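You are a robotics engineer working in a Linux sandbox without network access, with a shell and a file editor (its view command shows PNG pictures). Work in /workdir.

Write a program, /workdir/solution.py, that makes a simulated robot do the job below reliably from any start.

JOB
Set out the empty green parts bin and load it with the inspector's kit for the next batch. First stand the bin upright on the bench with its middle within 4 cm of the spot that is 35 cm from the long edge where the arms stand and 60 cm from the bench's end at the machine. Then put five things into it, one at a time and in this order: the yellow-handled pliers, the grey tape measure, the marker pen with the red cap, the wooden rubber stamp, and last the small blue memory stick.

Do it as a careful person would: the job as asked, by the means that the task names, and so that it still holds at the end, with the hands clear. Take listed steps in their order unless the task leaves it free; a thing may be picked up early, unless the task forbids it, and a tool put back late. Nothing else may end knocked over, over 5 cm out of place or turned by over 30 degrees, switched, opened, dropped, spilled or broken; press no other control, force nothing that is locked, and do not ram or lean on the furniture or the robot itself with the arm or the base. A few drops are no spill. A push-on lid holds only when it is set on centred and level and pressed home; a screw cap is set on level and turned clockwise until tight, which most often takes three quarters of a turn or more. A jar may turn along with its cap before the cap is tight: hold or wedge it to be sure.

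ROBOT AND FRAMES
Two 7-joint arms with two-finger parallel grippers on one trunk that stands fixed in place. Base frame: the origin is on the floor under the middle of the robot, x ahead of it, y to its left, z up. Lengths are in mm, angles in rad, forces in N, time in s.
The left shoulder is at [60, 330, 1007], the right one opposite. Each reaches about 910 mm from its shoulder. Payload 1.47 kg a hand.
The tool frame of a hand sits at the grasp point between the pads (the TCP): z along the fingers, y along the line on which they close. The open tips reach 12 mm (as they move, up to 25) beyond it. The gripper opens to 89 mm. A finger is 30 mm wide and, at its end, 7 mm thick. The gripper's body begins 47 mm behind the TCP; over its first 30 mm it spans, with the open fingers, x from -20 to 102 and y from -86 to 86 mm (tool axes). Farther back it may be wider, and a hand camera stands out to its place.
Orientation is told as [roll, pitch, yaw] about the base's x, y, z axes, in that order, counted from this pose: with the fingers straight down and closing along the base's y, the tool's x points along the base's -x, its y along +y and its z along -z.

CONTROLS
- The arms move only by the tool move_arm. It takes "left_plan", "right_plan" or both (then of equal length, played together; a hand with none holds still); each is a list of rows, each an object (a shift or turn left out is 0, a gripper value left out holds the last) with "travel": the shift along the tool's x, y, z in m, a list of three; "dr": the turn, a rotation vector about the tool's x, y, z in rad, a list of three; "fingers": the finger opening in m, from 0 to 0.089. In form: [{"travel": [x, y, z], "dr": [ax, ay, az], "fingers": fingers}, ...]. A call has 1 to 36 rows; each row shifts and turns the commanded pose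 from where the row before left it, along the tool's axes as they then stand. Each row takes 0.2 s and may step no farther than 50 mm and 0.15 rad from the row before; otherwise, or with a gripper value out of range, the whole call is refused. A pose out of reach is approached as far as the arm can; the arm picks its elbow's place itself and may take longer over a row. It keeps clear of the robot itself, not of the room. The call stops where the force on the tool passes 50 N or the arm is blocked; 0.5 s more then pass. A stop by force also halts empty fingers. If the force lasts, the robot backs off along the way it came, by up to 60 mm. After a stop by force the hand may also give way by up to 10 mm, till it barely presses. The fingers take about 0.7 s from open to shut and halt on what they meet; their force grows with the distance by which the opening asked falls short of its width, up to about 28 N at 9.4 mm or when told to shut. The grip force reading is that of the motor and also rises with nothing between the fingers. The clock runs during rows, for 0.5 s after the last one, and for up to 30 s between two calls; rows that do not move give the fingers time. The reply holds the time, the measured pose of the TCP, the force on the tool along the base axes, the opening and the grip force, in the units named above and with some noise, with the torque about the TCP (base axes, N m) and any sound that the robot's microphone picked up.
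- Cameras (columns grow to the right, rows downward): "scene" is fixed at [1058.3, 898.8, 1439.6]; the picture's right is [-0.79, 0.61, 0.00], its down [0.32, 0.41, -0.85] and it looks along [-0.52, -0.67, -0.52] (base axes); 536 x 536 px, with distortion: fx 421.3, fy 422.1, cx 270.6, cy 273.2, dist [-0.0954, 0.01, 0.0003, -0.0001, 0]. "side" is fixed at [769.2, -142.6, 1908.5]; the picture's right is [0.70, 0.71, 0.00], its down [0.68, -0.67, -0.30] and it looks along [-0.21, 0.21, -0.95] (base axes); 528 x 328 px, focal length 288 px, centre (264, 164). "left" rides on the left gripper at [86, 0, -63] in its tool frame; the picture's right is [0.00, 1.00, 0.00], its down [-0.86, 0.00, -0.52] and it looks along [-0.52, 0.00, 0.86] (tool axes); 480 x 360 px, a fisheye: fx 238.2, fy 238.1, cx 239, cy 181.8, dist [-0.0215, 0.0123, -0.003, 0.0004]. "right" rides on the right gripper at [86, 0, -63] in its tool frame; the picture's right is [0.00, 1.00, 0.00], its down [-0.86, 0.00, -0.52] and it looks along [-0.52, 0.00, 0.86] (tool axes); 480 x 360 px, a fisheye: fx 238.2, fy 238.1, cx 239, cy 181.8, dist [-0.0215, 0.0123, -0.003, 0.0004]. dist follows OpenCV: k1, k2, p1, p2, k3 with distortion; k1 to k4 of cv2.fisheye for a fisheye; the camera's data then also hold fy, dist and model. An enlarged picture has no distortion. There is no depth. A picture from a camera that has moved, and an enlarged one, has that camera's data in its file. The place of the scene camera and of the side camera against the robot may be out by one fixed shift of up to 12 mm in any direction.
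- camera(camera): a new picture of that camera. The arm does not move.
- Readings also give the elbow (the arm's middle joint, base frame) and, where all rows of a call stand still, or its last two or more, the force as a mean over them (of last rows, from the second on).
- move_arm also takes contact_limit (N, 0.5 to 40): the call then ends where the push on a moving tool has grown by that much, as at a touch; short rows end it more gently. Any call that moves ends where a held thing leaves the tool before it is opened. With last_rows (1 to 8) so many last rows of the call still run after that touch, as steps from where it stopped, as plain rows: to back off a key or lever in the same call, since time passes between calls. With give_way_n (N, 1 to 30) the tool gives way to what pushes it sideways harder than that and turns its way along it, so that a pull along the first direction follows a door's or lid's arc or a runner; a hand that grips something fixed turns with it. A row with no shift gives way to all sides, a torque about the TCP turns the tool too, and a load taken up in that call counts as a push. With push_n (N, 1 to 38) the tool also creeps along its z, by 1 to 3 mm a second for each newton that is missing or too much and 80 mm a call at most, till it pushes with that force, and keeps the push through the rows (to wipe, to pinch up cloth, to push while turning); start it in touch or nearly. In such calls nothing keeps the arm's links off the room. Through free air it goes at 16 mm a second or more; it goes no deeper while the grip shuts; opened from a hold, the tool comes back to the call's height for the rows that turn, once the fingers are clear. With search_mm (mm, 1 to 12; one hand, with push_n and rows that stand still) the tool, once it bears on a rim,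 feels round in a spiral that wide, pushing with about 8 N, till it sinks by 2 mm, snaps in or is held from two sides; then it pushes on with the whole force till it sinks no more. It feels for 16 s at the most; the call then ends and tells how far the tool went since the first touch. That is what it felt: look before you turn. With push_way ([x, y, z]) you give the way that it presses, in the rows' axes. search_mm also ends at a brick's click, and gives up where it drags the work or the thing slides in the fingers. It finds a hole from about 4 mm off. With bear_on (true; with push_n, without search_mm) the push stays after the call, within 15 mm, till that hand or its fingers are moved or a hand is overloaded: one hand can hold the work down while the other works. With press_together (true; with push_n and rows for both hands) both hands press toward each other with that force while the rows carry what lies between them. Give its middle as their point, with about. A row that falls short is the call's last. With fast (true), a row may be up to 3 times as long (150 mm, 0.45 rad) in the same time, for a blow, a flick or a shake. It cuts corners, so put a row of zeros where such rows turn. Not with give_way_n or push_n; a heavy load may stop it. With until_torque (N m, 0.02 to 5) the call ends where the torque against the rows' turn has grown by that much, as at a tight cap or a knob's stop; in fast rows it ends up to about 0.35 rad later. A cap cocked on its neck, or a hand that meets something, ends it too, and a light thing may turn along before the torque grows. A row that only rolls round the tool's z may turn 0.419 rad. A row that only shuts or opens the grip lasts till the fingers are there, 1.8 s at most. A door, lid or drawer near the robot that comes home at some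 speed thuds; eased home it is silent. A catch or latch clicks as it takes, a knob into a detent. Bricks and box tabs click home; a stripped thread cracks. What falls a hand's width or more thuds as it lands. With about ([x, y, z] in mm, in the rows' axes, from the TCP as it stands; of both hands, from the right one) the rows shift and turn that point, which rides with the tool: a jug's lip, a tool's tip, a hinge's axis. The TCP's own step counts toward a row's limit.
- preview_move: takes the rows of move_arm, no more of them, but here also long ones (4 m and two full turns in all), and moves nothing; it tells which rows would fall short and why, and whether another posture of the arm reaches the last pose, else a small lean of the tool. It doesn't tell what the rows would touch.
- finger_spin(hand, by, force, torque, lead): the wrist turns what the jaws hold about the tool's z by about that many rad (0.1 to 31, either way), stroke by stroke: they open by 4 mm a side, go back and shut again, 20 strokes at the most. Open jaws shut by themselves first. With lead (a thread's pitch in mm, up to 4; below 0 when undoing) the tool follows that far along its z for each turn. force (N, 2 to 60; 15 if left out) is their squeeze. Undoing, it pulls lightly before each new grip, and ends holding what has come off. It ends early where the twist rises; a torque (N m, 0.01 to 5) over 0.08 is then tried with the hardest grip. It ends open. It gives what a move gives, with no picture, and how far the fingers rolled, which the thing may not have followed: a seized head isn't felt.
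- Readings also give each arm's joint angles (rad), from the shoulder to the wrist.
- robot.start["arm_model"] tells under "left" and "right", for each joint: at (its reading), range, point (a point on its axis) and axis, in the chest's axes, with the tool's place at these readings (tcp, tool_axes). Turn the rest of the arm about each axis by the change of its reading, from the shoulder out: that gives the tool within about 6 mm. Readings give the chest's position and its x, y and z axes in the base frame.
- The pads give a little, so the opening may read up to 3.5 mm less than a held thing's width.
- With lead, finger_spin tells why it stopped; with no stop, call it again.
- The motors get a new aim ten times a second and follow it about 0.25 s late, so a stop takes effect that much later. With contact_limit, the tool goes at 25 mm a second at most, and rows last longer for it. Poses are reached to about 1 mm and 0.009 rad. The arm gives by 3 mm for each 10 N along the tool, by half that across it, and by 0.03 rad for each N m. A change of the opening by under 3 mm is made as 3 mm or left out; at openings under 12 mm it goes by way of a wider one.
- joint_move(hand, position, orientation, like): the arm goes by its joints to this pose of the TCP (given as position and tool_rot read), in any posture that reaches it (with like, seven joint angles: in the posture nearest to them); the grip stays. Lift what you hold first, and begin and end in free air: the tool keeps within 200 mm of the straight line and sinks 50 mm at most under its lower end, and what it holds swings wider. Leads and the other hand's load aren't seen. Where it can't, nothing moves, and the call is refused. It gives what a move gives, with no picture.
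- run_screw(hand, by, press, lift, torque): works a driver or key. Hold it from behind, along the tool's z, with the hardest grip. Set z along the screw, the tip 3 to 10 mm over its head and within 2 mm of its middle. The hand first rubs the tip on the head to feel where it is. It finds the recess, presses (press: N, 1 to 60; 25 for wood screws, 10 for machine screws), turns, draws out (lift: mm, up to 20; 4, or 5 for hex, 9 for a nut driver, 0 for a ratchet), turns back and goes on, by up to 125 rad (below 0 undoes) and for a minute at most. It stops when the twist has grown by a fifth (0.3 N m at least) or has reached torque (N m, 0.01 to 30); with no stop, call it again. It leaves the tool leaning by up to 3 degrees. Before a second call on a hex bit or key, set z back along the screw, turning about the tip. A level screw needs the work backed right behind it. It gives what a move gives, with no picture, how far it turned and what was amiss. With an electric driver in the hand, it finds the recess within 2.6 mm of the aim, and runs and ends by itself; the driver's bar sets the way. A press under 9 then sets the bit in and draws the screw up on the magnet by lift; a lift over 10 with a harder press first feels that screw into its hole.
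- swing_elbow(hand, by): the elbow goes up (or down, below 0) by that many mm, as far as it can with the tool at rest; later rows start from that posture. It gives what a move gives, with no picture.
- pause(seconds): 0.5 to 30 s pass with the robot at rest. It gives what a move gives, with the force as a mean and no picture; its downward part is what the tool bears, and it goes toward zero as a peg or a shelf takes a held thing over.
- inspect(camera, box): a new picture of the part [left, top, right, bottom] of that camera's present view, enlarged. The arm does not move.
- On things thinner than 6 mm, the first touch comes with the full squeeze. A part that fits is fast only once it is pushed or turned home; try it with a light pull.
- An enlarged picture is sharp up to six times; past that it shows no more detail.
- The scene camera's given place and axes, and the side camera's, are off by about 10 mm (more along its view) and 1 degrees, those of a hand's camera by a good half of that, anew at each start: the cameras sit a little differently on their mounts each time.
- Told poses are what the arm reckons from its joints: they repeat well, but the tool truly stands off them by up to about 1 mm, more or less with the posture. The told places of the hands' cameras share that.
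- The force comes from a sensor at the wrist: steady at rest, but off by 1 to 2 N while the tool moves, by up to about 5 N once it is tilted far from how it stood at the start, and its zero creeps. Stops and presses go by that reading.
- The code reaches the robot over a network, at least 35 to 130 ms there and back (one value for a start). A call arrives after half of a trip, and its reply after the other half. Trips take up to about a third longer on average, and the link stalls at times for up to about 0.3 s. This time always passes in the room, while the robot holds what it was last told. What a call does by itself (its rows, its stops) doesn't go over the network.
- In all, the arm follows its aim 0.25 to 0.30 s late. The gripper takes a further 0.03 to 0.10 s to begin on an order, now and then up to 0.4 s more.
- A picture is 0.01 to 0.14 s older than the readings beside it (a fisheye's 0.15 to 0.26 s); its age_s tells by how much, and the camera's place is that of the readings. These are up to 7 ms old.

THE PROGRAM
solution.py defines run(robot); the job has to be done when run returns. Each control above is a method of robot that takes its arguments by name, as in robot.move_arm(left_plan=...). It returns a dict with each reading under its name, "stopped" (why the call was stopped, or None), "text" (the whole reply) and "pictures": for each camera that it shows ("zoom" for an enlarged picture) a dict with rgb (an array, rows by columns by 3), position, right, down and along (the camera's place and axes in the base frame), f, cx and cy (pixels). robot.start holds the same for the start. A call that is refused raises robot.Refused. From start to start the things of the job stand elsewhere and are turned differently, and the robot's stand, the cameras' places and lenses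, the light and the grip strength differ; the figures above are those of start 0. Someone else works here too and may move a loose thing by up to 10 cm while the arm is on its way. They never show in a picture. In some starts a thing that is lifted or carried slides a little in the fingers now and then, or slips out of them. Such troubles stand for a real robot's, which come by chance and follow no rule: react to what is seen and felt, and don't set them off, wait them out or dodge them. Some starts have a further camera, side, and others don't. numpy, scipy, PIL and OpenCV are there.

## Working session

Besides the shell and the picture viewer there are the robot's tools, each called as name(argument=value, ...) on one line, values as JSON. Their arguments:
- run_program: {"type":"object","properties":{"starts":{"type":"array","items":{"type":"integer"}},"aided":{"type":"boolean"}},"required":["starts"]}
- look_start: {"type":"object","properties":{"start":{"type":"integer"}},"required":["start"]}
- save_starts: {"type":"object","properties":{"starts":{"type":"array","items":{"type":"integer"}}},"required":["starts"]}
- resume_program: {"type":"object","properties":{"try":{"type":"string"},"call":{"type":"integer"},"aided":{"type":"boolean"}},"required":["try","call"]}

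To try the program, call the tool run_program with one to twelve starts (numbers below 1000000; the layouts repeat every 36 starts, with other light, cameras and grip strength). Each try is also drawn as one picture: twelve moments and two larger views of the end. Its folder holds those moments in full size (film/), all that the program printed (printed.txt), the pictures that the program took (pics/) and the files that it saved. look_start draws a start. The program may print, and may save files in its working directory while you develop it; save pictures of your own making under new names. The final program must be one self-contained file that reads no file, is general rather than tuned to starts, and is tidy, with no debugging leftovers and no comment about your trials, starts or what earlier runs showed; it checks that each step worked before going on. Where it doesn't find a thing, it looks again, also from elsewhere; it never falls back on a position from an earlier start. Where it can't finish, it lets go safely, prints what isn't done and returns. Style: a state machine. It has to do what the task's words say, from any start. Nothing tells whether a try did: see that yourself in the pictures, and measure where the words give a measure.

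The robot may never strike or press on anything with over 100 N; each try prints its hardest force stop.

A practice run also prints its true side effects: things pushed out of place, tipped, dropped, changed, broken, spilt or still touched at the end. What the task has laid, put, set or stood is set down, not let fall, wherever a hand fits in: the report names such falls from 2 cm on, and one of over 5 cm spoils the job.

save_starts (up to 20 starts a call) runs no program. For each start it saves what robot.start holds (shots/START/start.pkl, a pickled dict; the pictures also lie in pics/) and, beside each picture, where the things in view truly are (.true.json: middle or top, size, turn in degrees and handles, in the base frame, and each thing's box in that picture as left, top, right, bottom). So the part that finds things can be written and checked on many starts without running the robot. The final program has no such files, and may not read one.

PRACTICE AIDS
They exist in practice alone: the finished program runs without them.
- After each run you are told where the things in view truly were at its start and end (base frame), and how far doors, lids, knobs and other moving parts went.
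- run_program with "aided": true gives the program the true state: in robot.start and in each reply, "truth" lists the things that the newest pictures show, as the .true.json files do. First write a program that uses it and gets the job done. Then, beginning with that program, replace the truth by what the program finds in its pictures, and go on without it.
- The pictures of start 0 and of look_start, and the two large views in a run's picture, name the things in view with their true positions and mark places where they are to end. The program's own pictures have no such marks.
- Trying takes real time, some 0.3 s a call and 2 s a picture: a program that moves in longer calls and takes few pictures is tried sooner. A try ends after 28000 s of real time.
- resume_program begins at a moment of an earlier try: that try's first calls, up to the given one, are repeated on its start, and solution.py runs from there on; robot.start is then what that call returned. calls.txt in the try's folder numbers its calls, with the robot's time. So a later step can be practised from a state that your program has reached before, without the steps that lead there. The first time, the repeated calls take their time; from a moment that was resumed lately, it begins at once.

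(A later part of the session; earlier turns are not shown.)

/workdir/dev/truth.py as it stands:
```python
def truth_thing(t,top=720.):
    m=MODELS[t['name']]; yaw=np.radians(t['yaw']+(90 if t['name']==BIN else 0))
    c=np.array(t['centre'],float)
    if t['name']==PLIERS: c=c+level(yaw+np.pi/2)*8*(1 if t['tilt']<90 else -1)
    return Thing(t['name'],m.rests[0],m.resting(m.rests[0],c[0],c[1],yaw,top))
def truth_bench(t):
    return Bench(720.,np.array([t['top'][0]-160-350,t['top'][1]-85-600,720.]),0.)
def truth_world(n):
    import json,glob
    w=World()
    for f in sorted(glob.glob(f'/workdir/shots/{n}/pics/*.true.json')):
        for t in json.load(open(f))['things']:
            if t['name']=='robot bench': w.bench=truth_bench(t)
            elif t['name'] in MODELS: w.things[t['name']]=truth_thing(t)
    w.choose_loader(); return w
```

```bash
cd /workdir/dev; ls -la . src; cat build.sh; cat src/10_geometry.py
```

```text
.:
total 80
drwxr-xr-x 3 agent agent 4096 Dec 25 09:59 .
drwxr-xr-x 8 agent agent 4096 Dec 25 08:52 ..
-rw-r--r-- 1 agent agent 2880 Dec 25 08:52 aided_eyes.py
-rw-r--r-- 1 agent agent 2126 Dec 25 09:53 arr.py
-rwxr-xr-x 1 agent agent  255 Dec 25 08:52 build.sh
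-rw-r--r-- 1 agent agent 2141 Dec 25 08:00 cam.py
-rw-r--r-- 1 agent agent 1012 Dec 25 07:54 e1.py
-rw-r--r-- 1 agent agent 1352 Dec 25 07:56 e2.py
-rw-r--r-- 1 agent agent 1550 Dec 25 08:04 e3.py
-rw-r--r-- 1 agent agent 2680 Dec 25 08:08 e4.py
-rw-r--r-- 1 agent agent 2199 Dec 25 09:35 e5.py
-rw-r--r-- 1 agent agent 1422 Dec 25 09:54 e6.py
-rw-r--r-- 1 agent agent 2392 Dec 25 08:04 expl_common.py
-rw-r--r-- 1 agent agent 2925 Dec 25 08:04 kin.py
-rw-r--r-- 1 agent agent  260 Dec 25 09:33 logs.py
-rw-r--r-- 1 agent agent  851 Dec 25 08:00 mont.py
-rw-r--r-- 1 agent agent 1072 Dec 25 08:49 simplan.py
drwxr-xr-x 2 agent agent 4096 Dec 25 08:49 src
-rw-r--r-- 1 agent agent 2190 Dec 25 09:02 trace.py
-rw-r--r-- 1 agent agent  746 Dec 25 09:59 truth.py

src:
total 56
drwxr-xr-x 2 agent agent  4096 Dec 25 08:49 .
drwxr-xr-x 3 agent agent  4096 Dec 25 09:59 ..
-rw-r--r-- 1 agent agent 15189 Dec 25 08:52 10_geometry.py
-rw-r--r-- 1 agent agent  3910 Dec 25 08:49 25_world.py
-rw-r--r-- 1 agent agent 16001 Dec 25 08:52 30_planner.py
-rw-r--r-- 1 agent agent  3460 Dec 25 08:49 40_arms.py
-rw-r--r-- 1 agent agent  7807 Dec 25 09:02 60_job.py
#!/bin/bash
cd /workdir/dev
case $1 in
aided) cat src/10_geometry.py src/25_world.py src/30_planner.py src/40_arms.py truth.py cam.py aided_eyes.py src/60_job.py trace.py > ../solution.py;;
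esac
python -m py_compile ../solution.py && wc -l ../solution.py
"""Stand the green parts bin on its spot and load it with the inspector's kit.

The hand cameras measure the bench and fit shape models to the things. A planner picks, for each
carry, a grip and a place that are in reach and clear, by way of a rest on the bench where one
carry can't do it. A state machine runs the carries and checks each of them.
Lengths are in mm, angles in rad, and poses are 4 x 4 matrices in the base frame.
"""
from dataclasses import dataclass, field, replace
from enum import Enum, auto
from functools import lru_cache
from itertools import product

import cv2
import numpy as np
from scipy.ndimage import map_coordinates, maximum_filter1d
from scipy.optimize import least_squares
from scipy.spatial.transform import Rotation

# ---------------------------------------------------------------- the job

BIN, PLIERS, TAPE, PEN, STAMP, STICK = (
    "parts bin", "pliers", "tape measure", "marker pen", "rubber stamp", "memory stick")
KIT = (PLIERS, TAPE, PEN, STAMP, STICK)
SPOT_FROM_EDGE, SPOT_FROM_END, SPOT_TOLERANCE = 350.0, 600.0, 40.0

# ---------------------------------------------------------------- poses

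X, Y, Z = np.eye(3)
FINGERS_DOWN = np.diag([1.0, -1.0, -1.0])  # tool x ahead
TOLD_ZERO = np.diag([-1.0, 1.0, -1.0])  # the tool's axes at a told orientation of zero


def unit(v):
    return v / np.linalg.norm(v, axis=-1, keepdims=True)


def wrap(angle):
    return (angle + np.pi) % (2 * np.pi) - np.pi


def turn(axis, angle):
    """Rotation matrices about an axis, for one angle or many."""
    return Rotation.from_rotvec(np.multiply.outer(angle, axis)).as_matrix()


def vector(x, y, z):
    return np.stack(np.broadcast_arrays(x, y, z), -1).astype(float)


def pose(rotation=np.eye(3), position=np.zeros(3)):
    rotation, position = np.asarray(rotation), np.asarray(position)
    result = np.zeros(np.broadcast_shapes(rotation.shape[:-2], position.shape[:-1]) + (4, 4))
    result[..., :3, :3], result[..., :3, 3], result[..., 3, 3] = rotation, position, 1.0
    return result


def place(poses, points):
    """Points given in a body's frame, placed by one pose or many."""
    return points @ np.swapaxes(poses[..., :3, :3], -1, -2) + poses[..., None, :3, 3]


def raised(poses, height):
    return pose(position=vector(0, 0, height)) @ poses


def heading(direction):
    return np.arctan2(direction[..., 1], direction[..., 0])


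def level(angle):
    """The level direction with this heading."""
    return vector(np.cos(angle), np.sin(angle), 0)


# ---------------------------------------------------------------- shapes

def outline(corners, step=7.0, closed=True):
    """Points along the lines that join the corners."""
    corners = np.asarray(corners, float)
    ends = np.roll(corners, -1, 0) if closed else corners[1:]
    lines = [np.linspace(a, b, int(np.linalg.norm(b - a) / step) + 2) for a, b in zip(corners, ends)]
    return np.unique(np.vstack(lines).round(2), axis=0)


def loft(*rings, step=7.0):
    """Points on the edges of the solid that runs through these rings of corners."""
    lines = [outline(ring, step) for ring in rings]
    lines += [outline(line, step, closed=False) for line in zip(*rings)]
    return np.unique(np.vstack(lines), axis=0)


def rectangle(x, y, z):
    return [(x[0], y[0], z), (x[1], y[0], z), (x[1], y[1], z), (x[0], y[1], z)]


def block(x, y, z, step=7.0):
    return loft(rectangle(x, y, z[0]), rectangle(x, y, z[1]), step=step)


def ring(axis, centre, radius, count=12):
    """Corners of a circle about the x or z axis."""
    return turn(axis, np.arange(count) * 2 * np.pi / count) @ (Y * radius) + centre


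def rod(*sections):
    """A round body along x; each section is (x, y, radius)."""
    return loft(*[ring(X, (x, y, 0), radius) for x, y, radius in sections], step=12.0)


def lathed(*sections):
    """A round body along z; each section is (z, radius)."""
    return loft(*[ring(Z, (0, 0, z), radius, 16) for z, radius in sections], step=12.0)


def mirrored(points):
    return points * (1, -1, 1)


@dataclass(frozen=True)
class Grip:
    """Where the pads close on a thing, in the thing's frame."""
    point: tuple
    axis: tuple  # the line on which the fingers close
    width: float
    low: float  # height of the pads' lowest corner over the support
    slide: float  # how far the grip may shift along the thing
    round: bool = False  # any level closing line will do
    risk: float = 0.0  # the cost of choosing it
    twist: float = 0.0  # the closing fingers turn the thing by this much


@dataclass
class Rest:
    """One way in which a thing lies on a level top."""
    rotation: np.ndarray
    grips: tuple
    steady: bool = True  # it settles this way even when set down askew


@dataclass
class Model:
    """A thing's convex parts, each with the colour that it is known by, and how it is handled."""
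    colour: str
    coloured: list
    plain: list
    rests: list
    weight: float  # N
    points: np.ndarray = field(init=False)

    def __post_init__(self):
        self.points = np.vstack(self.coloured + self.plain)

    def resting(self, rest, x, y, yaw, support):
        """Its pose when it rests on a top of that height."""
        height = support - (self.points @ rest.rotation[2]).min()
        return pose(turn(Z, yaw) @ rest.rotation, vector(x, y, height))


# The bin's x runs from its low front to its back.
BIN_HALF, BIN_FOOT, BIN_WALL = np.array([116.5, 74.0]), np.array([113.0, 70.5]), 3.0
BIN_HEIGHT, BIN_LIP, BIN_MOUTH = 125.0, 67.0, 65.0


def bin_model():
    (a, b), (foot_a, foot_b), top, wall = BIN_HALF, BIN_FOOT, BIN_HEIGHT / 2, BIN_WALL
    lip_a = foot_a + (a - foot_a) * BIN_LIP / BIN_HEIGHT

    def slab(x_foot, y_foot, x_top, y_top, z_top=top):
        return loft(rectangle(x_foot, y_foot, -top), rectangle(x_top, y_top, z_top), step=12.0)

    side = slab((-foot_a, foot_a), (foot_b - wall, foot_b), (-a, a), (b - wall, b))
    post = slab((-foot_a, wall - foot_a), (BIN_MOUTH, foot_b), (-a, wall - a), (BIN_MOUTH, b))
    back = slab((foot_a - wall, foot_a), (-foot_b, foot_b), (a - 12, a), (-b, b))
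    lip = slab((-foot_a, wall - foot_a), (-foot_b, foot_b), (-lip_a, wall - lip_a), (-foot_b, foot_b),
               BIN_LIP - top)
    floor = slab((-foot_a, foot_a), (-foot_b, foot_b), (-foot_a, foot_a), (-foot_b, foot_b), wall - top)
    grips = (Grip((0, b - 2, top), Y, wall, 92, 35), Grip((0, 2 - b, top), Y, wall, 92, 35),
             Grip((a - 6, 0, top), X, 12, 90, 12, risk=6))
    parts = [side, mirrored(side), post, mirrored(post), back, lip, floor]
    return Model("green", parts, [], [Rest(np.eye(3), grips)], 3.3)


def pliers_model():
    tail = rod((-87, 20.5, 4.5), (-84, 20.5, 6.0), (-45, 20.5, 6.3))
    neck = rod((-45, 20.5, 6.3), (-15, 18, 7.0), (8, 14.5, 7.4), (15, 14, 6.3))
    shank = rod((15, 13, 5), (31, 7, 5))
    head = block((31, 68), (-12.5, 12.5), (-7.5, 7.5))
    nose = block((68, 87), (-9, 9), (-6, 6))
    grips = (Grip((49, 0, 0), Y, 25, 2, 3),)
    return Model("yellow", [tail, neck, mirrored(tail), mirrored(neck)],
                 [shank, mirrored(shank), head, nose], [Rest(np.eye(3), grips)], 2.1)


def tape_model():
    arc = np.linspace(0, np.pi, 13)
    profile = [(34 * np.cos(a), 33.5 * np.sin(a)) for a in arc] + [(-35.5, -30), (-33, -33.5), (33, -33.5), (35.5, -30)]
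    case = loft(*[[(x, y, z) for x, z in profile] for y in (-15.5, 15.5)], step=10.0)
    by_faces = Grip((0, 0, 5), Y, 32, 38, 12)
    askew = [replace(by_faces, low=28, risk=7, twist=twist) for twist in (0.45, -0.45)]
    standing = Rest(np.eye(3), (by_faces, *askew, Grip((0, 0, -8), X, 71, 10, 2, risk=3)), steady=False)
    lying = Rest(turn(X, np.pi / 2), (Grip((0, 0, 0), Z, 67, 8, 3), Grip((0, 0, -5), X, 70, 8, 3)))
    return Model("dark", [case], [], [standing, lying], 2.0)


def pen_model():
    cap = rod((20, 0, 9), (63, 0, 9), (67.5, 0, 6.5))
    end = rod((-67.5, 0, 8), (-59, 0, 8.3))
    barrel = rod((-59, 0, 8.5), (20, 0, 8.5))
    return Model("red", [cap, end], [barrel], [Rest(np.eye(3), (Grip((0, 0, 0), Y, 17, 2, 28),))], 0.3)


def stamp_model():
    foot = block((-31, 31), (-15, 15), (-39, -19))
    neck = lathed((-19, 8), (-2, 7))
    knob = lathed((-2, 7), (8, 10), (17, 14.5), (25, 16), (32, 13.5), (37, 8), (39, 2))
    standing = Rest(np.eye(3), (Grip((0, 0, 24), Y, 32, 51, 0, round=True),), steady=False)
    by_knob = Grip((0, 0, 22), X, 32, 3, 2)
    on_side = Rest(turn(X, np.pi / 2), (Grip((24, 0, -29), Z, 20, 6, 3), Grip((-24, 0, -29), Z, 20, 6, 3), by_knob))
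    on_end = Rest(turn(Y, np.radians(109)), (Grip((0, 0, -25), Y, 30, 12, 4),))
    return Model("wood", [foot, neck, knob], [], [standing, on_side, on_end], 0.5)


def stick_model():
    body = block((-29, 16), (-8.7, 8.7), (-4.5, 4.5))
    plug = block((16, 29), (-6, 6), (-2.3, 2.3))
    flat = Rest(np.eye(3), (Grip((-6, 0, 0), Y, 18, 1.5, 7), Grip((0, 0, 0), X, 58, 1.5, 1, risk=3)))
    return Model("blue", [body], [plug], [flat], 0.1)


MODELS = {BIN: bin_model(), PLIERS: pliers_model(), TAPE: tape_model(), PEN: pen_model(),
          STAMP: stamp_model(), STICK: stick_model()}


@dataclass
class Thing:
    name: str
    rest: Rest
    pose: np.ndarray

    @property
    def model(self):
        return MODELS[self.name]

    @property
    def centre(self):
        return self.pose[:3, 3]

    @property
    def yaw(self):
        return heading(self.pose[:3, :3] @ self.rest.rotation[0])

    @property
    def points(self):
        return place(self.pose, self.model.points)

    @property
    def parts(self):
        return [place(self.pose, part) for part in self.model.coloured + self.model.plain]

    @property
    def solid(self):
        """The parts that a hand must keep clear of: all but the bin's floor."""
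        return self.parts[:-1] if self.name == BIN else self.parts

    def at(self, new_pose):
        return Thing(self.name, self.rest, new_pose)


# ---------------------------------------------------------------- the arms

SHOULDER = {"left": np.array([60.0, 330.0, 1007.0]), "right": np.array([60.0, -330.0, 1007.0])}
WRIST_BACK, WRIST_OFFSET, WRIST_REACH, WRIST_NEAREST, WRIST_RADIUS = 247.0, 76.0, 647.0, 290.0, 55.0
SPIN_LIMIT = 2.85
FULL_OPEN, PAD_HALF, PAD_LENGTH = 89.0, 15.5, 40.0
CAMERA_PLACE, CAMERA_LEAN = np.array([86.0, 0.0, -63.0]), 0.542


def link_angle(opening):
    return np.arcsin((opening / 2 - 9) / 55)


def tip_depth(opening):
    """How far the finger tips reach beyond the TCP."""
    return 55 * np.cos(link_angle(opening)) - 29.6


@lru_cache(maxsize=None)
def hand_parts(opening):
    """Convex parts of the hand in the tool frame; the first two are the pads."""
    half, tip, angle = opening / 2, tip_depth(opening), link_angle(opening)

    def knuckle(radius, lead):
        return 35 + radius * np.sin(angle + lead), -91 + radius * np.cos(angle + lead)

    def section(z, x, y):
        return [(sx * a, sy * b, z) for sx, sy, order in ((1, 1, 1), (-1, 1, -1), (-1, -1, 1), (1, -1, -1))
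                for a, b in ((x, y - 12), (x - 9, y))[::order]]

    pad = block((-PAD_HALF, PAD_HALF), (half, half + 7), (tip - PAD_LENGTH, tip), 10.0)
    backing = block((-8, 8), (half + 7, half + 14), (tip - PAD_LENGTH, tip - 8), 10.0)
    side_view = [(half + 4, tip - 42), (half + 17, tip - 42), knuckle(60, 0.1), knuckle(56.5, 0.49), (45, -85), (14, -70)]
    linkage = loft(*[[(x, y, z) for y, z in side_view] for x in (-8, 8)], step=9.0)
    body = loft(section(-47, 22, 46), section(-55, 25, 52), section(-100, 31, 51), section(-147, 38, 46), step=10.0)
    flange = loft(ring(Z, (0, 0, -150), 40, 10), ring(Z, (0, 0, -290), 42, 10), step=30.0)
    camera = block((75, 109), (-12, 12), (-98, -65), 12.0)
    bracket = outline([(35, 0, -118), (80, 0, -88), (35, 0, -125)], 12.0)
    back_box = block((-57, -34), (-16, 16), (-119, -82), 10.0)
    return [pad, mirrored(pad), backing, mirrored(backing), linkage, mirrored(linkage), body, flange,
            camera, bracket, back_box]


@lru_cache(maxsize=None)
def hand_points(opening):
    return np.vstack(hand_parts(opening))


def wrist_of(side, tools):
    """Where the wrist joint stands when the arm reaches out for these tool poses."""
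    along = tools[..., :3, 2]
    back = tools[..., :3, 3] - WRIST_BACK * along
    out = back - SHOULDER[side]
    return back - WRIST_OFFSET * unit(out - along * (out * along).sum(-1, keepdims=True))


def reach_left(side, tools):
    """How far the wrist is from the end of its reach."""
    distance = np.linalg.norm(wrist_of(side, tools) - SHOULDER[side], axis=-1)
    return np.minimum(WRIST_REACH - distance, distance - WRIST_NEAREST)


def lean_and_spin(side, tools):
    """The tool's lean from straight down (a rotation vector) and its spin from 'camera outward'."""
    along = tools[..., :3, 2]
    axis = np.cross(-Z, along)
    sine = np.linalg.norm(axis, axis=-1, keepdims=True) + 1e-9
    lean = axis / sine * np.arctan2(sine, -along[..., 2:])
    upright = np.swapaxes(Rotation.from_rotvec(lean).as_matrix(), -1, -2) @ tools[..., :3, :3]
    return lean, wrap(heading(upright[..., 0]) - heading(tools[..., :3, 3] - SHOULDER[side]))


def tool_pose(side, position, lean, spin):
    yaw = heading(position - SHOULDER[side]) + spin
    return pose(Rotation.from_rotvec(lean).as_matrix() @ turn(Z, yaw) @ FINGERS_DOWN, position)


def within_reach(side, tools):
    """The poses, drawn in toward the shoulder where they are out of reach."""
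    for _ in range(4):
        out = wrist_of(side, tools) - SHOULDER[side]
        excess = np.maximum(np.linalg.norm(out, axis=-1, keepdims=True) - WRIST_REACH + 2, 0)
        tools = pose(position=-excess * unit(out * (1, 1, 0))) @ tools
    return tools


class Obstacles:
    """Things as upright prisms, so that what is clear of them can also rise straight up."""

    def __init__(self, parts):
        rows = []
        for part in parts:
            (x, y), (length, width), angle = cv2.minAreaRect(part[:, :2].astype(np.float32))
            rows.append((x, y, np.cos(np.radians(angle)), np.sin(np.radians(angle)), length / 2, width / 2, part[:, 2].max()))
        self.prisms = np.array(rows, np.float32).reshape(-1, 7)

    def clearance(self, points, far=40.0):
        """The least distance of each set of points from the prisms: below 0 inside, at most `far`."""
        x, y, z = (np.ascontiguousarray(points[..., i], np.float32) for i in range(3))
        least = np.full(x.shape[:-1], far)
        lowest = z.reshape(-1, z.shape[-1]).min(0)
        for cx, cy, cos, sin, length, width, top in self.prisms:
            low = lowest < top + far
            span = np.hypot(length, width) + far
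            if not low.any() or cx + span < x.min() or cx - span > x.max() or cy + span < y.min() or cy - span > y.max():
                continue
            dx, dy = x[..., low] - cx, y[..., low] - cy
            a, b, c = np.abs(dx * cos + dy * sin) - length, np.abs(dy * cos - dx * sin) - width, z[..., low] - top
            outside = np.sqrt(np.maximum(a, 0) ** 2 + np.maximum(b, 0) ** 2 + np.maximum(c, 0) ** 2)
            least = np.minimum(least, (outside + np.minimum(np.maximum(np.maximum(a, b), c), 0)).min(-1))
        return least
```

```bash
cd /workdir/dev; cat src/25_world.py src/30_planner.py
```

```text
# ---------------------------------------------------------------- what is known of the bench

COMFORTABLE_BIN, FARTHEST_BIN = 832.0, 850.0  # from the loading arm's shoulder
SPOT_LEEWAY = 28.0  # how much of the spot's tolerance may be spent on bringing the bin into reach


@dataclass
class Bench:
    top: float
    corner: np.ndarray  # where the arms' edge meets the machine's end
    yaw: float

    def to_base(self, from_edge, from_end):
        return self.corner + turn(Z, self.yaw) @ vector(from_edge, from_end, 0)

    @property
    def spot(self):
        return self.to_base(SPOT_FROM_EDGE, SPOT_FROM_END)

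    @property
    def rest_zone(self):
        """The bounds in x and y of the strip along the arms' edge where things may be rested."""
        return list(zip(self.to_base(40, 150)[:2], self.to_base(330, 900)[:2]))

    def room(self, points):
        """How far each set of points keeps from the bench's edges."""
        return ((points - self.corner) @ turn(Z, self.yaw))[..., :2].min((-1, -2))

    @property
    def machine(self):
        return place(pose(turn(Z, self.yaw), self.corner), block((-600, 1200), (-500, 0), (0, 1200), 2000.0))


@dataclass
class World:
    """The bench and the things as last seen."""
    bench: Bench = None
    things: dict = field(default_factory=dict)
    loader: str = None  # the arm that loads the bin
    loaded: set = field(default_factory=set)

    def in_bin(self, name):
        return name in self.loaded

    def over_bin(self, point):
        return (np.abs(place(np.linalg.inv(self.things[BIN].pose), point[None])[0, :2]) < BIN_FOOT).all()

    def update(self, thing):
        """Note where a thing is; what lies in the bin goes along with it."""
        if thing.name == BIN and BIN in self.things:
            shift = thing.pose @ np.linalg.inv(self.things[BIN].pose)
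            self.things.update({name: self.things[name].at(shift @ self.things[name].pose)
                                for name in self.loaded})
        elif thing.name != BIN and BIN in self.things:
            self.loaded = self.loaded | {thing.name} if self.over_bin(thing.centre) else self.loaded - {thing.name}
        self.things[thing.name] = thing

    def choose_loader(self):
        """The arm that loads the bin: one that reaches well into it, and then the one nearer to the kit."""
        def cost(side):
            too_far = max(self.distance(side, self.bench.spot) - SPOT_LEEWAY - FARTHEST_BIN, 0)
            return 200 * too_far + max(self.distance(side, self.things[name].centre) for name in KIT)

        self.loader = min(SHOULDER, key=cost)

    @staticmethod
    def distance(side, point):
        return np.linalg.norm((point - SHOULDER[side])[:2])

    def bin_target(self):
        """The bin on its spot, with its low front to the loading arm."""
        yaw = heading(self.bench.spot - SHOULDER[self.loader])
        nearer = np.clip(self.distance(self.loader, self.bench.spot) - COMFORTABLE_BIN, 0, SPOT_LEEWAY)
        x, y, _ = self.bench.spot - nearer * level(yaw)
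        model = MODELS[BIN]
        return Thing(BIN, model.rests[0], model.resting(model.rests[0], x, y, yaw, self.bench.top))

    def with_bin_placed(self):
        """A copy in which the bin stands on its spot and the other things where they are."""
        later = replace(self, things=dict(self.things))
        later.update(self.bin_target())
        return later

    def riding_with(self, name):
        """A thing and what is carried along with it."""
        return [name] + [other for other in KIT if name == BIN and self.in_bin(other)]

    def obstacles(self, without=(), with_target=False):
        things = [thing for name, thing in self.things.items() if name not in without]
        if with_target:
            things.append(self.bin_target())
        return Obstacles([part for thing in things for part in thing.solid] + [self.bench.machine])
# ---------------------------------------------------------------- planning

BARRED = 100.0  # a cost from here on means that it can't be done
APPROACH_GAP, RELEASE_GAP = 22.0, 6.0  # opening beyond a thing's width
HOVER = 100.0


@dataclass(frozen=True)
class Seat:
    """How a thing is held and where it goes in the bin, so that the hand and the whole kit fit in."""
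    facings: tuple
    slide: float
    tilt: float
    where: tuple  # x, y, askew, pitch, roll, lift in the bin
    leeway: tuple


SEATS = {
    PLIERS: Seat((0,), 0, 0.65, (1, 30, 0.03, 0.22, 0.44, 0), (20, 8, 0.2, 0.1, 0.1, 0)),
    TAPE: Seat((0, np.pi), -10, 0.66, (-10, -27, -0.63, 0, 0, 0), (25, 15, 0.4, 0.02, 0.02, 0)),
    PEN: Seat((0, np.pi), -19, 0.45, (-36, 27, -0.33, 0.23, 0.4, 14), (25, 15, 0.4, 0.2, 0.2, 14)),
    STAMP: Seat((1.16, 4.3), 0, 0.71, (-81, -23, -0.39, 0, 0, 0), (15, 15, 0.4, 0.03, 0.03, 0)),
    STICK: Seat((0, np.pi), -3, 0.70, (-57, 28, 0.87, 0.28, -0.12, 14), (25, 20, 0.5, 0.3, 0.3, 14)),
}
WHOLE_BIN = [(-95, 60), (-55, 55), (-1.3, 1.3), (-0.3, 0.45), (-0.45, 0.45), (0, 45)]


@dataclass
class Carry:
    """One pick and put."""
    thing: Thing
    side: str
    grip: Grip
    hold: np.ndarray  # the thing's pose in the tool frame
    end: np.ndarray  # the thing's pose when it is let go
    cost: float
    final: bool  # False for a rest on the way

    @property
    def pick(self):
        return gripped(self.thing.pose, self.grip) @ np.linalg.inv(self.hold)

    @property
    def put(self):
        return self.end @ np.linalg.inv(self.hold)


def cheapest(carries):
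    return min((carry for carry in carries if carry and carry.cost < BARRED), key=lambda carry: carry.cost, default=None)


def shortfall(value, least, ample):
    """The cost of a margin: none when ample, barred when under the least."""
    short = np.maximum((ample - value) / (ample - least), 0)
    return np.where(short > 1, BARRED + 10 * short, 4 * short ** 2)


def minimise(cost, bounds, rounds=12, count=80):
    """A repeatable search that samples ever closer round its best samples."""
    random = np.random.default_rng(0)
    low, high = np.array(bounds, float).T
    samples = np.vstack([(low + high) / 2, random.uniform(low, high, (4 * count, len(low)))])
    values = cost(*samples.T)
    for _ in range(rounds):
        best = np.argsort(values)[:12]
        samples, values = samples[best], values[best]
        spread = 0.6 * samples.std(0) + 0.015 * (high - low)
        fresh = samples[random.integers(len(best), size=count)] + random.normal(size=(count, len(low))) * spread
        fresh = np.clip(fresh, low, high)
        samples, values = np.vstack([samples, fresh]), np.concatenate([values, cost(*fresh.T)])
    return samples[values.argmin()], values.min()


def approach_opening(grip):
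    return min(grip.width + APPROACH_GAP + 50 * abs(grip.twist), FULL_OPEN)


def release_opening(grip):
    return grip.width + RELEASE_GAP


def gripped(resting, grip):
    """A thing's pose once the fingers have closed on it."""
    return pose(turn(Z, grip.twist) @ resting[:3, :3], resting[:3, 3])


def holds(model, rest, grip, facing, slide, tilt):
    """A resting thing's pose in the tool frame, for a hand with this facing that leans by `tilt` along it."""
    resting = model.resting(rest, 0, 0, 0, 0)
    top = place(resting, model.points)[:, 2].max()
    facing = facing + heading(rest.rotation @ np.array(grip.axis)) + np.pi / 2
    rotation = turn(Z, facing) @ FINGERS_DOWN @ turn(Y, tilt)
    sine, cosine = np.sin(tilt)[..., None], np.cos(tilt)[..., None]
    tip_height = grip.low + PAD_HALF * np.abs(sine)
    across, back = (a.ravel() for a in np.meshgrid(np.linspace(-1, 1, 17) * PAD_HALF, np.linspace(0, PAD_LENGTH, 21)))
    touching = tip_height + across * sine + back * cosine < top
    lead = ((across * cosine - back * sine) * touching).sum(-1) / touching.sum(-1)
    point = place(resting, np.array([grip.point], float))[0] * (1, 1, 0)
    tip = point + level(facing) * (slide - lead)[..., None] + Z * tip_height
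    return np.linalg.inv(pose(rotation, tip - tip_depth(grip.width) * rotation[..., 2])) @ resting


class Planner:
    """Chooses carries for one thing among the others as they now stand."""

    def __init__(self, world, thing):
        self.world, self.thing, self.model, self.bench = world, thing, thing.model, world.bench
        self.others = world.obstacles(without=world.riding_with(thing.name))
        self.upright = self.model.rests[0]

    def next_carry(self):
        """The carry to the goal, or else one to a rest from which that can be made."""
        arrivals = self.arrivals()
        direct = cheapest(self.direct(arrival) for arrival in arrivals)
        if direct and direct.cost < self.comfortable(arrivals):
            return direct
        by_rest = self.to_rest(arrivals)
        return direct if direct and not (by_rest and by_rest.cost < direct.cost) else by_rest

    @staticmethod
    def comfortable(arrivals):
        return min(arrival.cost for arrival in arrivals) + 8

    # ---- costs

    def arm_cost(self, side, tools):
        lean, spin = lean_and_spin(side, tools)
        reach = np.minimum(reach_left(side, tools), reach_left(side, raised(tools, HOVER)) + 4)
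        wrist = wrist_of(side, tools)
        forearm = wrist[..., None, :] + unit(SHOULDER[side] - wrist)[..., None, :] * np.arange(0, 200, 40)[:, None]
        room = np.minimum(self.others.clearance(forearm, 100.0), wrist[..., 2] - self.bench.top) - WRIST_RADIUS
        return (shortfall(reach, 0, 12) + shortfall(SPIN_LIMIT - np.abs(spin), 0, 1.3) + shortfall(room, 5, 30)
                + 0.8 * (lean ** 2).sum(-1))

    def bench_cost(self, side, grip, hold, poses, others=None):
        """The cost of taking or leaving the thing at these poses on the bench."""
        tools = poses @ np.linalg.inv(hold)
        points = hand_points(approach_opening(grip))
        hand = place(tools, points)
        over_bench = hand[..., 2] - self.bench.top
        return (self.arm_cost(side, tools) + shortfall((others or self.others).clearance(hand), 3, 16)
                + shortfall(over_bench[..., points[:, 2] < -35].min(-1), 4, 14) + shortfall(over_bench.min(-1), -1, 0))

    def grip_cost(self, grip, hold, slide):
        """The cost of a hold as such: off the grip's middle, or with the hand too near the thing."""
        resting = self.model.resting(self.thing.rest, 0, 0, 0, 0)
        hand = place(gripped(resting, grip) @ np.linalg.inv(hold), hand_points(approach_opening(grip)))
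        own = Obstacles(self.thing.at(resting).solid)
        return shortfall(own.clearance(hand), 1, 5) + 1.5 * (slide / max(grip.slide, 1)) ** 2 + grip.risk

    @staticmethod
    def choices(rest):
        """Each arm, grip and facing, with the bounds of facing, slide and tilt."""
        for side, grip, facing in product(SHOULDER, rest.grips, (0, np.pi)):
            swivel = np.pi / 2 if grip.round else 0
            yield side, grip, [(facing - swivel, facing + swivel), (-grip.slide, grip.slide), (-0.9, 1.1)]

    def pick_cost(self, side, grip, hold, slide):
        return self.bench_cost(side, grip, hold, gripped(self.thing.pose, grip)) + self.grip_cost(grip, hold, slide)

    def picks(self):
        """The choices with which the thing can be taken from where it is."""
        for side, grip, bounds in self.choices(self.thing.rest):
            def cost(facing, slide, tilt):
                return self.pick_cost(side, grip, holds(self.model, self.thing.rest, grip, facing, slide, tilt), slide)

            if minimise(cost, bounds, rounds=3, count=25)[1] < BARRED:
                yield side, grip, bounds

    def can_pick(self):
        return any(self.picks())

    # ---- carries

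    def arrivals(self):
        """The ways to set the thing down at its goal, leaving aside how it gets into the hand."""
        if self.thing.name == BIN:
            found = [self.to_spot(*choice) for choice in self.choices(self.upright)]
        else:
            seat, grip = SEATS[self.thing.name], self.upright.grips[0]
            found = [self.to_seat(grip, holds(self.model, self.upright, grip, facing, seat.slide, seat.tilt))
                     for facing in seat.facings]
        return [carry for carry in found if carry.cost < BARRED] or [min(found, key=lambda carry: carry.cost)]

    def direct(self, arrival):
        """The arrival as a whole carry from where the thing is."""
        if self.thing.rest is not self.upright:
            return None
        cost = arrival.cost + self.bench_cost(arrival.side, arrival.grip, arrival.hold, self.thing.pose)
        return replace(arrival, cost=float(cost))

    def to_spot(self, side, grip, bounds):
        end = self.world.bin_target().pose

        def cost(facing, slide, tilt):
            hold = holds(self.model, self.upright, grip, facing, slide, tilt)
            return self.bench_cost(side, grip, hold, end) + self.grip_cost(grip, hold, slide)

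        best, value = minimise(cost, bounds, rounds=4, count=30)
        return Carry(self.thing, side, grip, holds(self.model, self.upright, grip, *best), end, value, True)

    def seat_poses(self, grip, hold, x, y, askew, pitch, roll, lift):
        """The thing in the bin, lowered till it or the hand is `lift` over the floor, and its gap from there."""
        bin_ = self.world.things[BIN]
        facing = heading(self.upright.rotation @ hold[0, :3])
        rotation = turn(Z, bin_.yaw + askew) @ turn(Y, pitch) @ turn(X, roll) @ turn(Z, -facing) @ self.upright.rotation
        poses = pose(rotation, vector(x, y, 0) @ bin_.pose[:3, :3].T + bin_.centre)
        lowest = place(poses, self.model.points)[..., 2].min(-1)
        tips = place(poses @ np.linalg.inv(hold), hand_points(release_opening(grip)))[..., 2].min(-1)
        return raised(poses, self.bench.top + BIN_WALL + lift - np.minimum(lowest, tips)), np.maximum(lowest - tips, 0)

    def to_seat(self, grip, hold, shunned=()):
        """The best place in the bin for the thing in this hold, away from the places that are shunned."""
        side, seat, bin_ = self.world.loader, SEATS[self.thing.name], self.world.things[BIN]
        walls, contents = Obstacles(banked_walls(bin_)), self.world.obstacles(without=(self.thing.name, BIN))
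        stands = not self.upright.steady
        nominal, leeway = np.array(seat.where), np.array(seat.leeway)

        def cost(*where):
            pitch, roll, lift = where[3:]
            poses, gap = self.seat_poses(grip, hold, *where)
            tools = poses @ np.linalg.inv(hold)
            hand, load = place(tools, hand_points(release_opening(grip))), place(poses, self.model.points)
            inside = (BIN_FOOT - BIN_WALL - np.abs(place(np.linalg.inv(bin_.pose), load)[..., :2])).min((-1, -2))
            total = (self.arm_cost(side, tools) + shortfall(walls.clearance(hand), 0, 9) + shortfall(inside, 1, 8)
                     + shortfall(contents.clearance(hand), *((0, 10) if stands else (-3, 3)))
                     + shortfall(contents.clearance(load), *((0, 9) if stands else (-3, 1)))
                     + shortfall(-gap, -14, -3) + lift * (0.8 if stands else 0.1)
                     + (pitch ** 2 + roll ** 2) * (100 if stands else 4)
                     + np.hypot(where[0] - nominal[0], 2 * (where[1] - nominal[1])) / 15)
            for end in shunned:
                total += 20 * np.exp(-((poses - end)[..., :2, 3] ** 2).sum(-1) / 15 ** 2)
            return total

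        best, value = minimise(cost, list(zip(nominal - leeway, nominal + leeway)))
        if value > 25:
            best, value = min((best, value), minimise(cost, WHOLE_BIN, 16, 200), key=lambda found: found[1])
        return Carry(self.thing, side, grip, hold, self.seat_poses(grip, hold, *best)[0], value, True)

    def to_rest(self, arrivals):
        """The best carry to a free place on the bench, from which one of the arrivals can follow."""
        planned = self.world.obstacles(self.world.riding_with(self.thing.name), with_target=self.thing.name != BIN)
        (near, far), (first, last) = self.bench.rest_zone
        found = []
        for side, grip, bounds in self.picks():
            def cost(facing, slide, tilt, x, y, yaw):
                hold = holds(self.model, self.thing.rest, grip, facing, slide, tilt)
                poses = self.model.resting(self.upright, x, y, yaw, self.bench.top)
                load = place(poses, self.model.points)
                onward = np.min([arrival.cost + self.bench_cost(arrival.side, arrival.grip, arrival.hold, poses, planned)
                                 for arrival in arrivals], 0)
                return (self.pick_cost(side, grip, hold, slide) + self.bench_cost(side, grip, hold, poses)
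                        + shortfall(planned.clearance(load, 70.0), 15, 65) + shortfall(self.bench.room(load), 15, 45)
                        + np.minimum(onward, 40 + onward / 20) + np.hypot(x - self.thing.centre[0], y - self.thing.centre[1]) / 200)

            best, value = minimise(cost, bounds + [(near, far), (first, last), (-np.pi, np.pi)])
            found.append(Carry(self.thing, side, grip, holds(self.model, self.thing.rest, grip, *best[:3]),
                               self.model.resting(self.upright, *best[3:], self.bench.top), value, False))
        return cheapest(found)


def banked_walls(bin_):
    """The bin's walls, the side walls made thick to the outside so that a search is led inward."""
    bank = block((-BIN_HALF[0], BIN_HALF[0]), (BIN_HALF[1] - BIN_WALL, 300), (0, BIN_HEIGHT / 2), 300.0)
    return bin_.solid + [place(bin_.pose, bank), place(bin_.pose, mirrored(bank))]


def route(side, start, end, points, obstacles, floor, margin=22.0):
    """Tool poses from start to end: straight up, across as low as the points stay clear, straight down."""
    ends = np.stack([start, end])
    lean, spin = lean_and_spin(side, ends)
    offset = ends[:, :3, 3] - SHOULDER[side]
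    stations = np.column_stack([np.hypot(offset[:, 0], offset[:, 1]), heading(offset), offset[:, 2], spin, lean])
    span = np.diff(stations, axis=0)[0]
    count = int(max(np.linalg.norm(offset[1] - offset[0]) / 30, abs(span[3]) / 0.11, np.linalg.norm(span[4:]) / 0.11)) + 2
    stations = np.linspace(*stations, count)
    position = SHOULDER[side] + stations[:, :1] * level(stations[:, 1]) + stations[:, 2:3] * Z
    across = tool_pose(side, position, stations[:, 4:], stations[:, 3])
    lowest = place(across, points)[..., 2].min(-1)
    for height in floor + np.arange(margin, 260, 15):
        path = within_reach(side, raised(across, np.maximum(height - lowest, 0)))
        gaps = obstacles.clearance(place(path, points), margin)
        if gaps.min() >= margin:
            break
    return list(path)


def carry_aside(world, name):
    """A carry that rests a thing out of the way, where it can be loaded from once the bin is on its spot."""
    later = world.with_bin_placed()
    return Planner(world, world.things[name]).to_rest(Planner(later, later.things[name]).arrivals())


def choose_carry(world, name):
    """The next carry toward getting a thing to its goal; what is in the way is moved first."""
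    loose = [other for other in KIT if other != name and not world.in_bin(other)]
    if name == BIN:
        later = world.with_bin_placed()
        footprint = Obstacles(later.things[BIN].parts)
        for other in loose:
            gap = footprint.clearance(world.things[other].points, 200.0)
            if gap < 25 or (gap < 120 and not Planner(later, later.things[other]).can_pick()):
                carry = carry_aside(world, other)
                if carry:
                    return carry
    carry = Planner(world, world.things[name]).next_carry()
    if carry:
        return carry
    neighbours = sorted(loose, key=lambda other: np.linalg.norm(world.things[other].centre - world.things[name].centre))
    return next(filter(None, (carry_aside(world, other) for other in neighbours[:2])), None)
```

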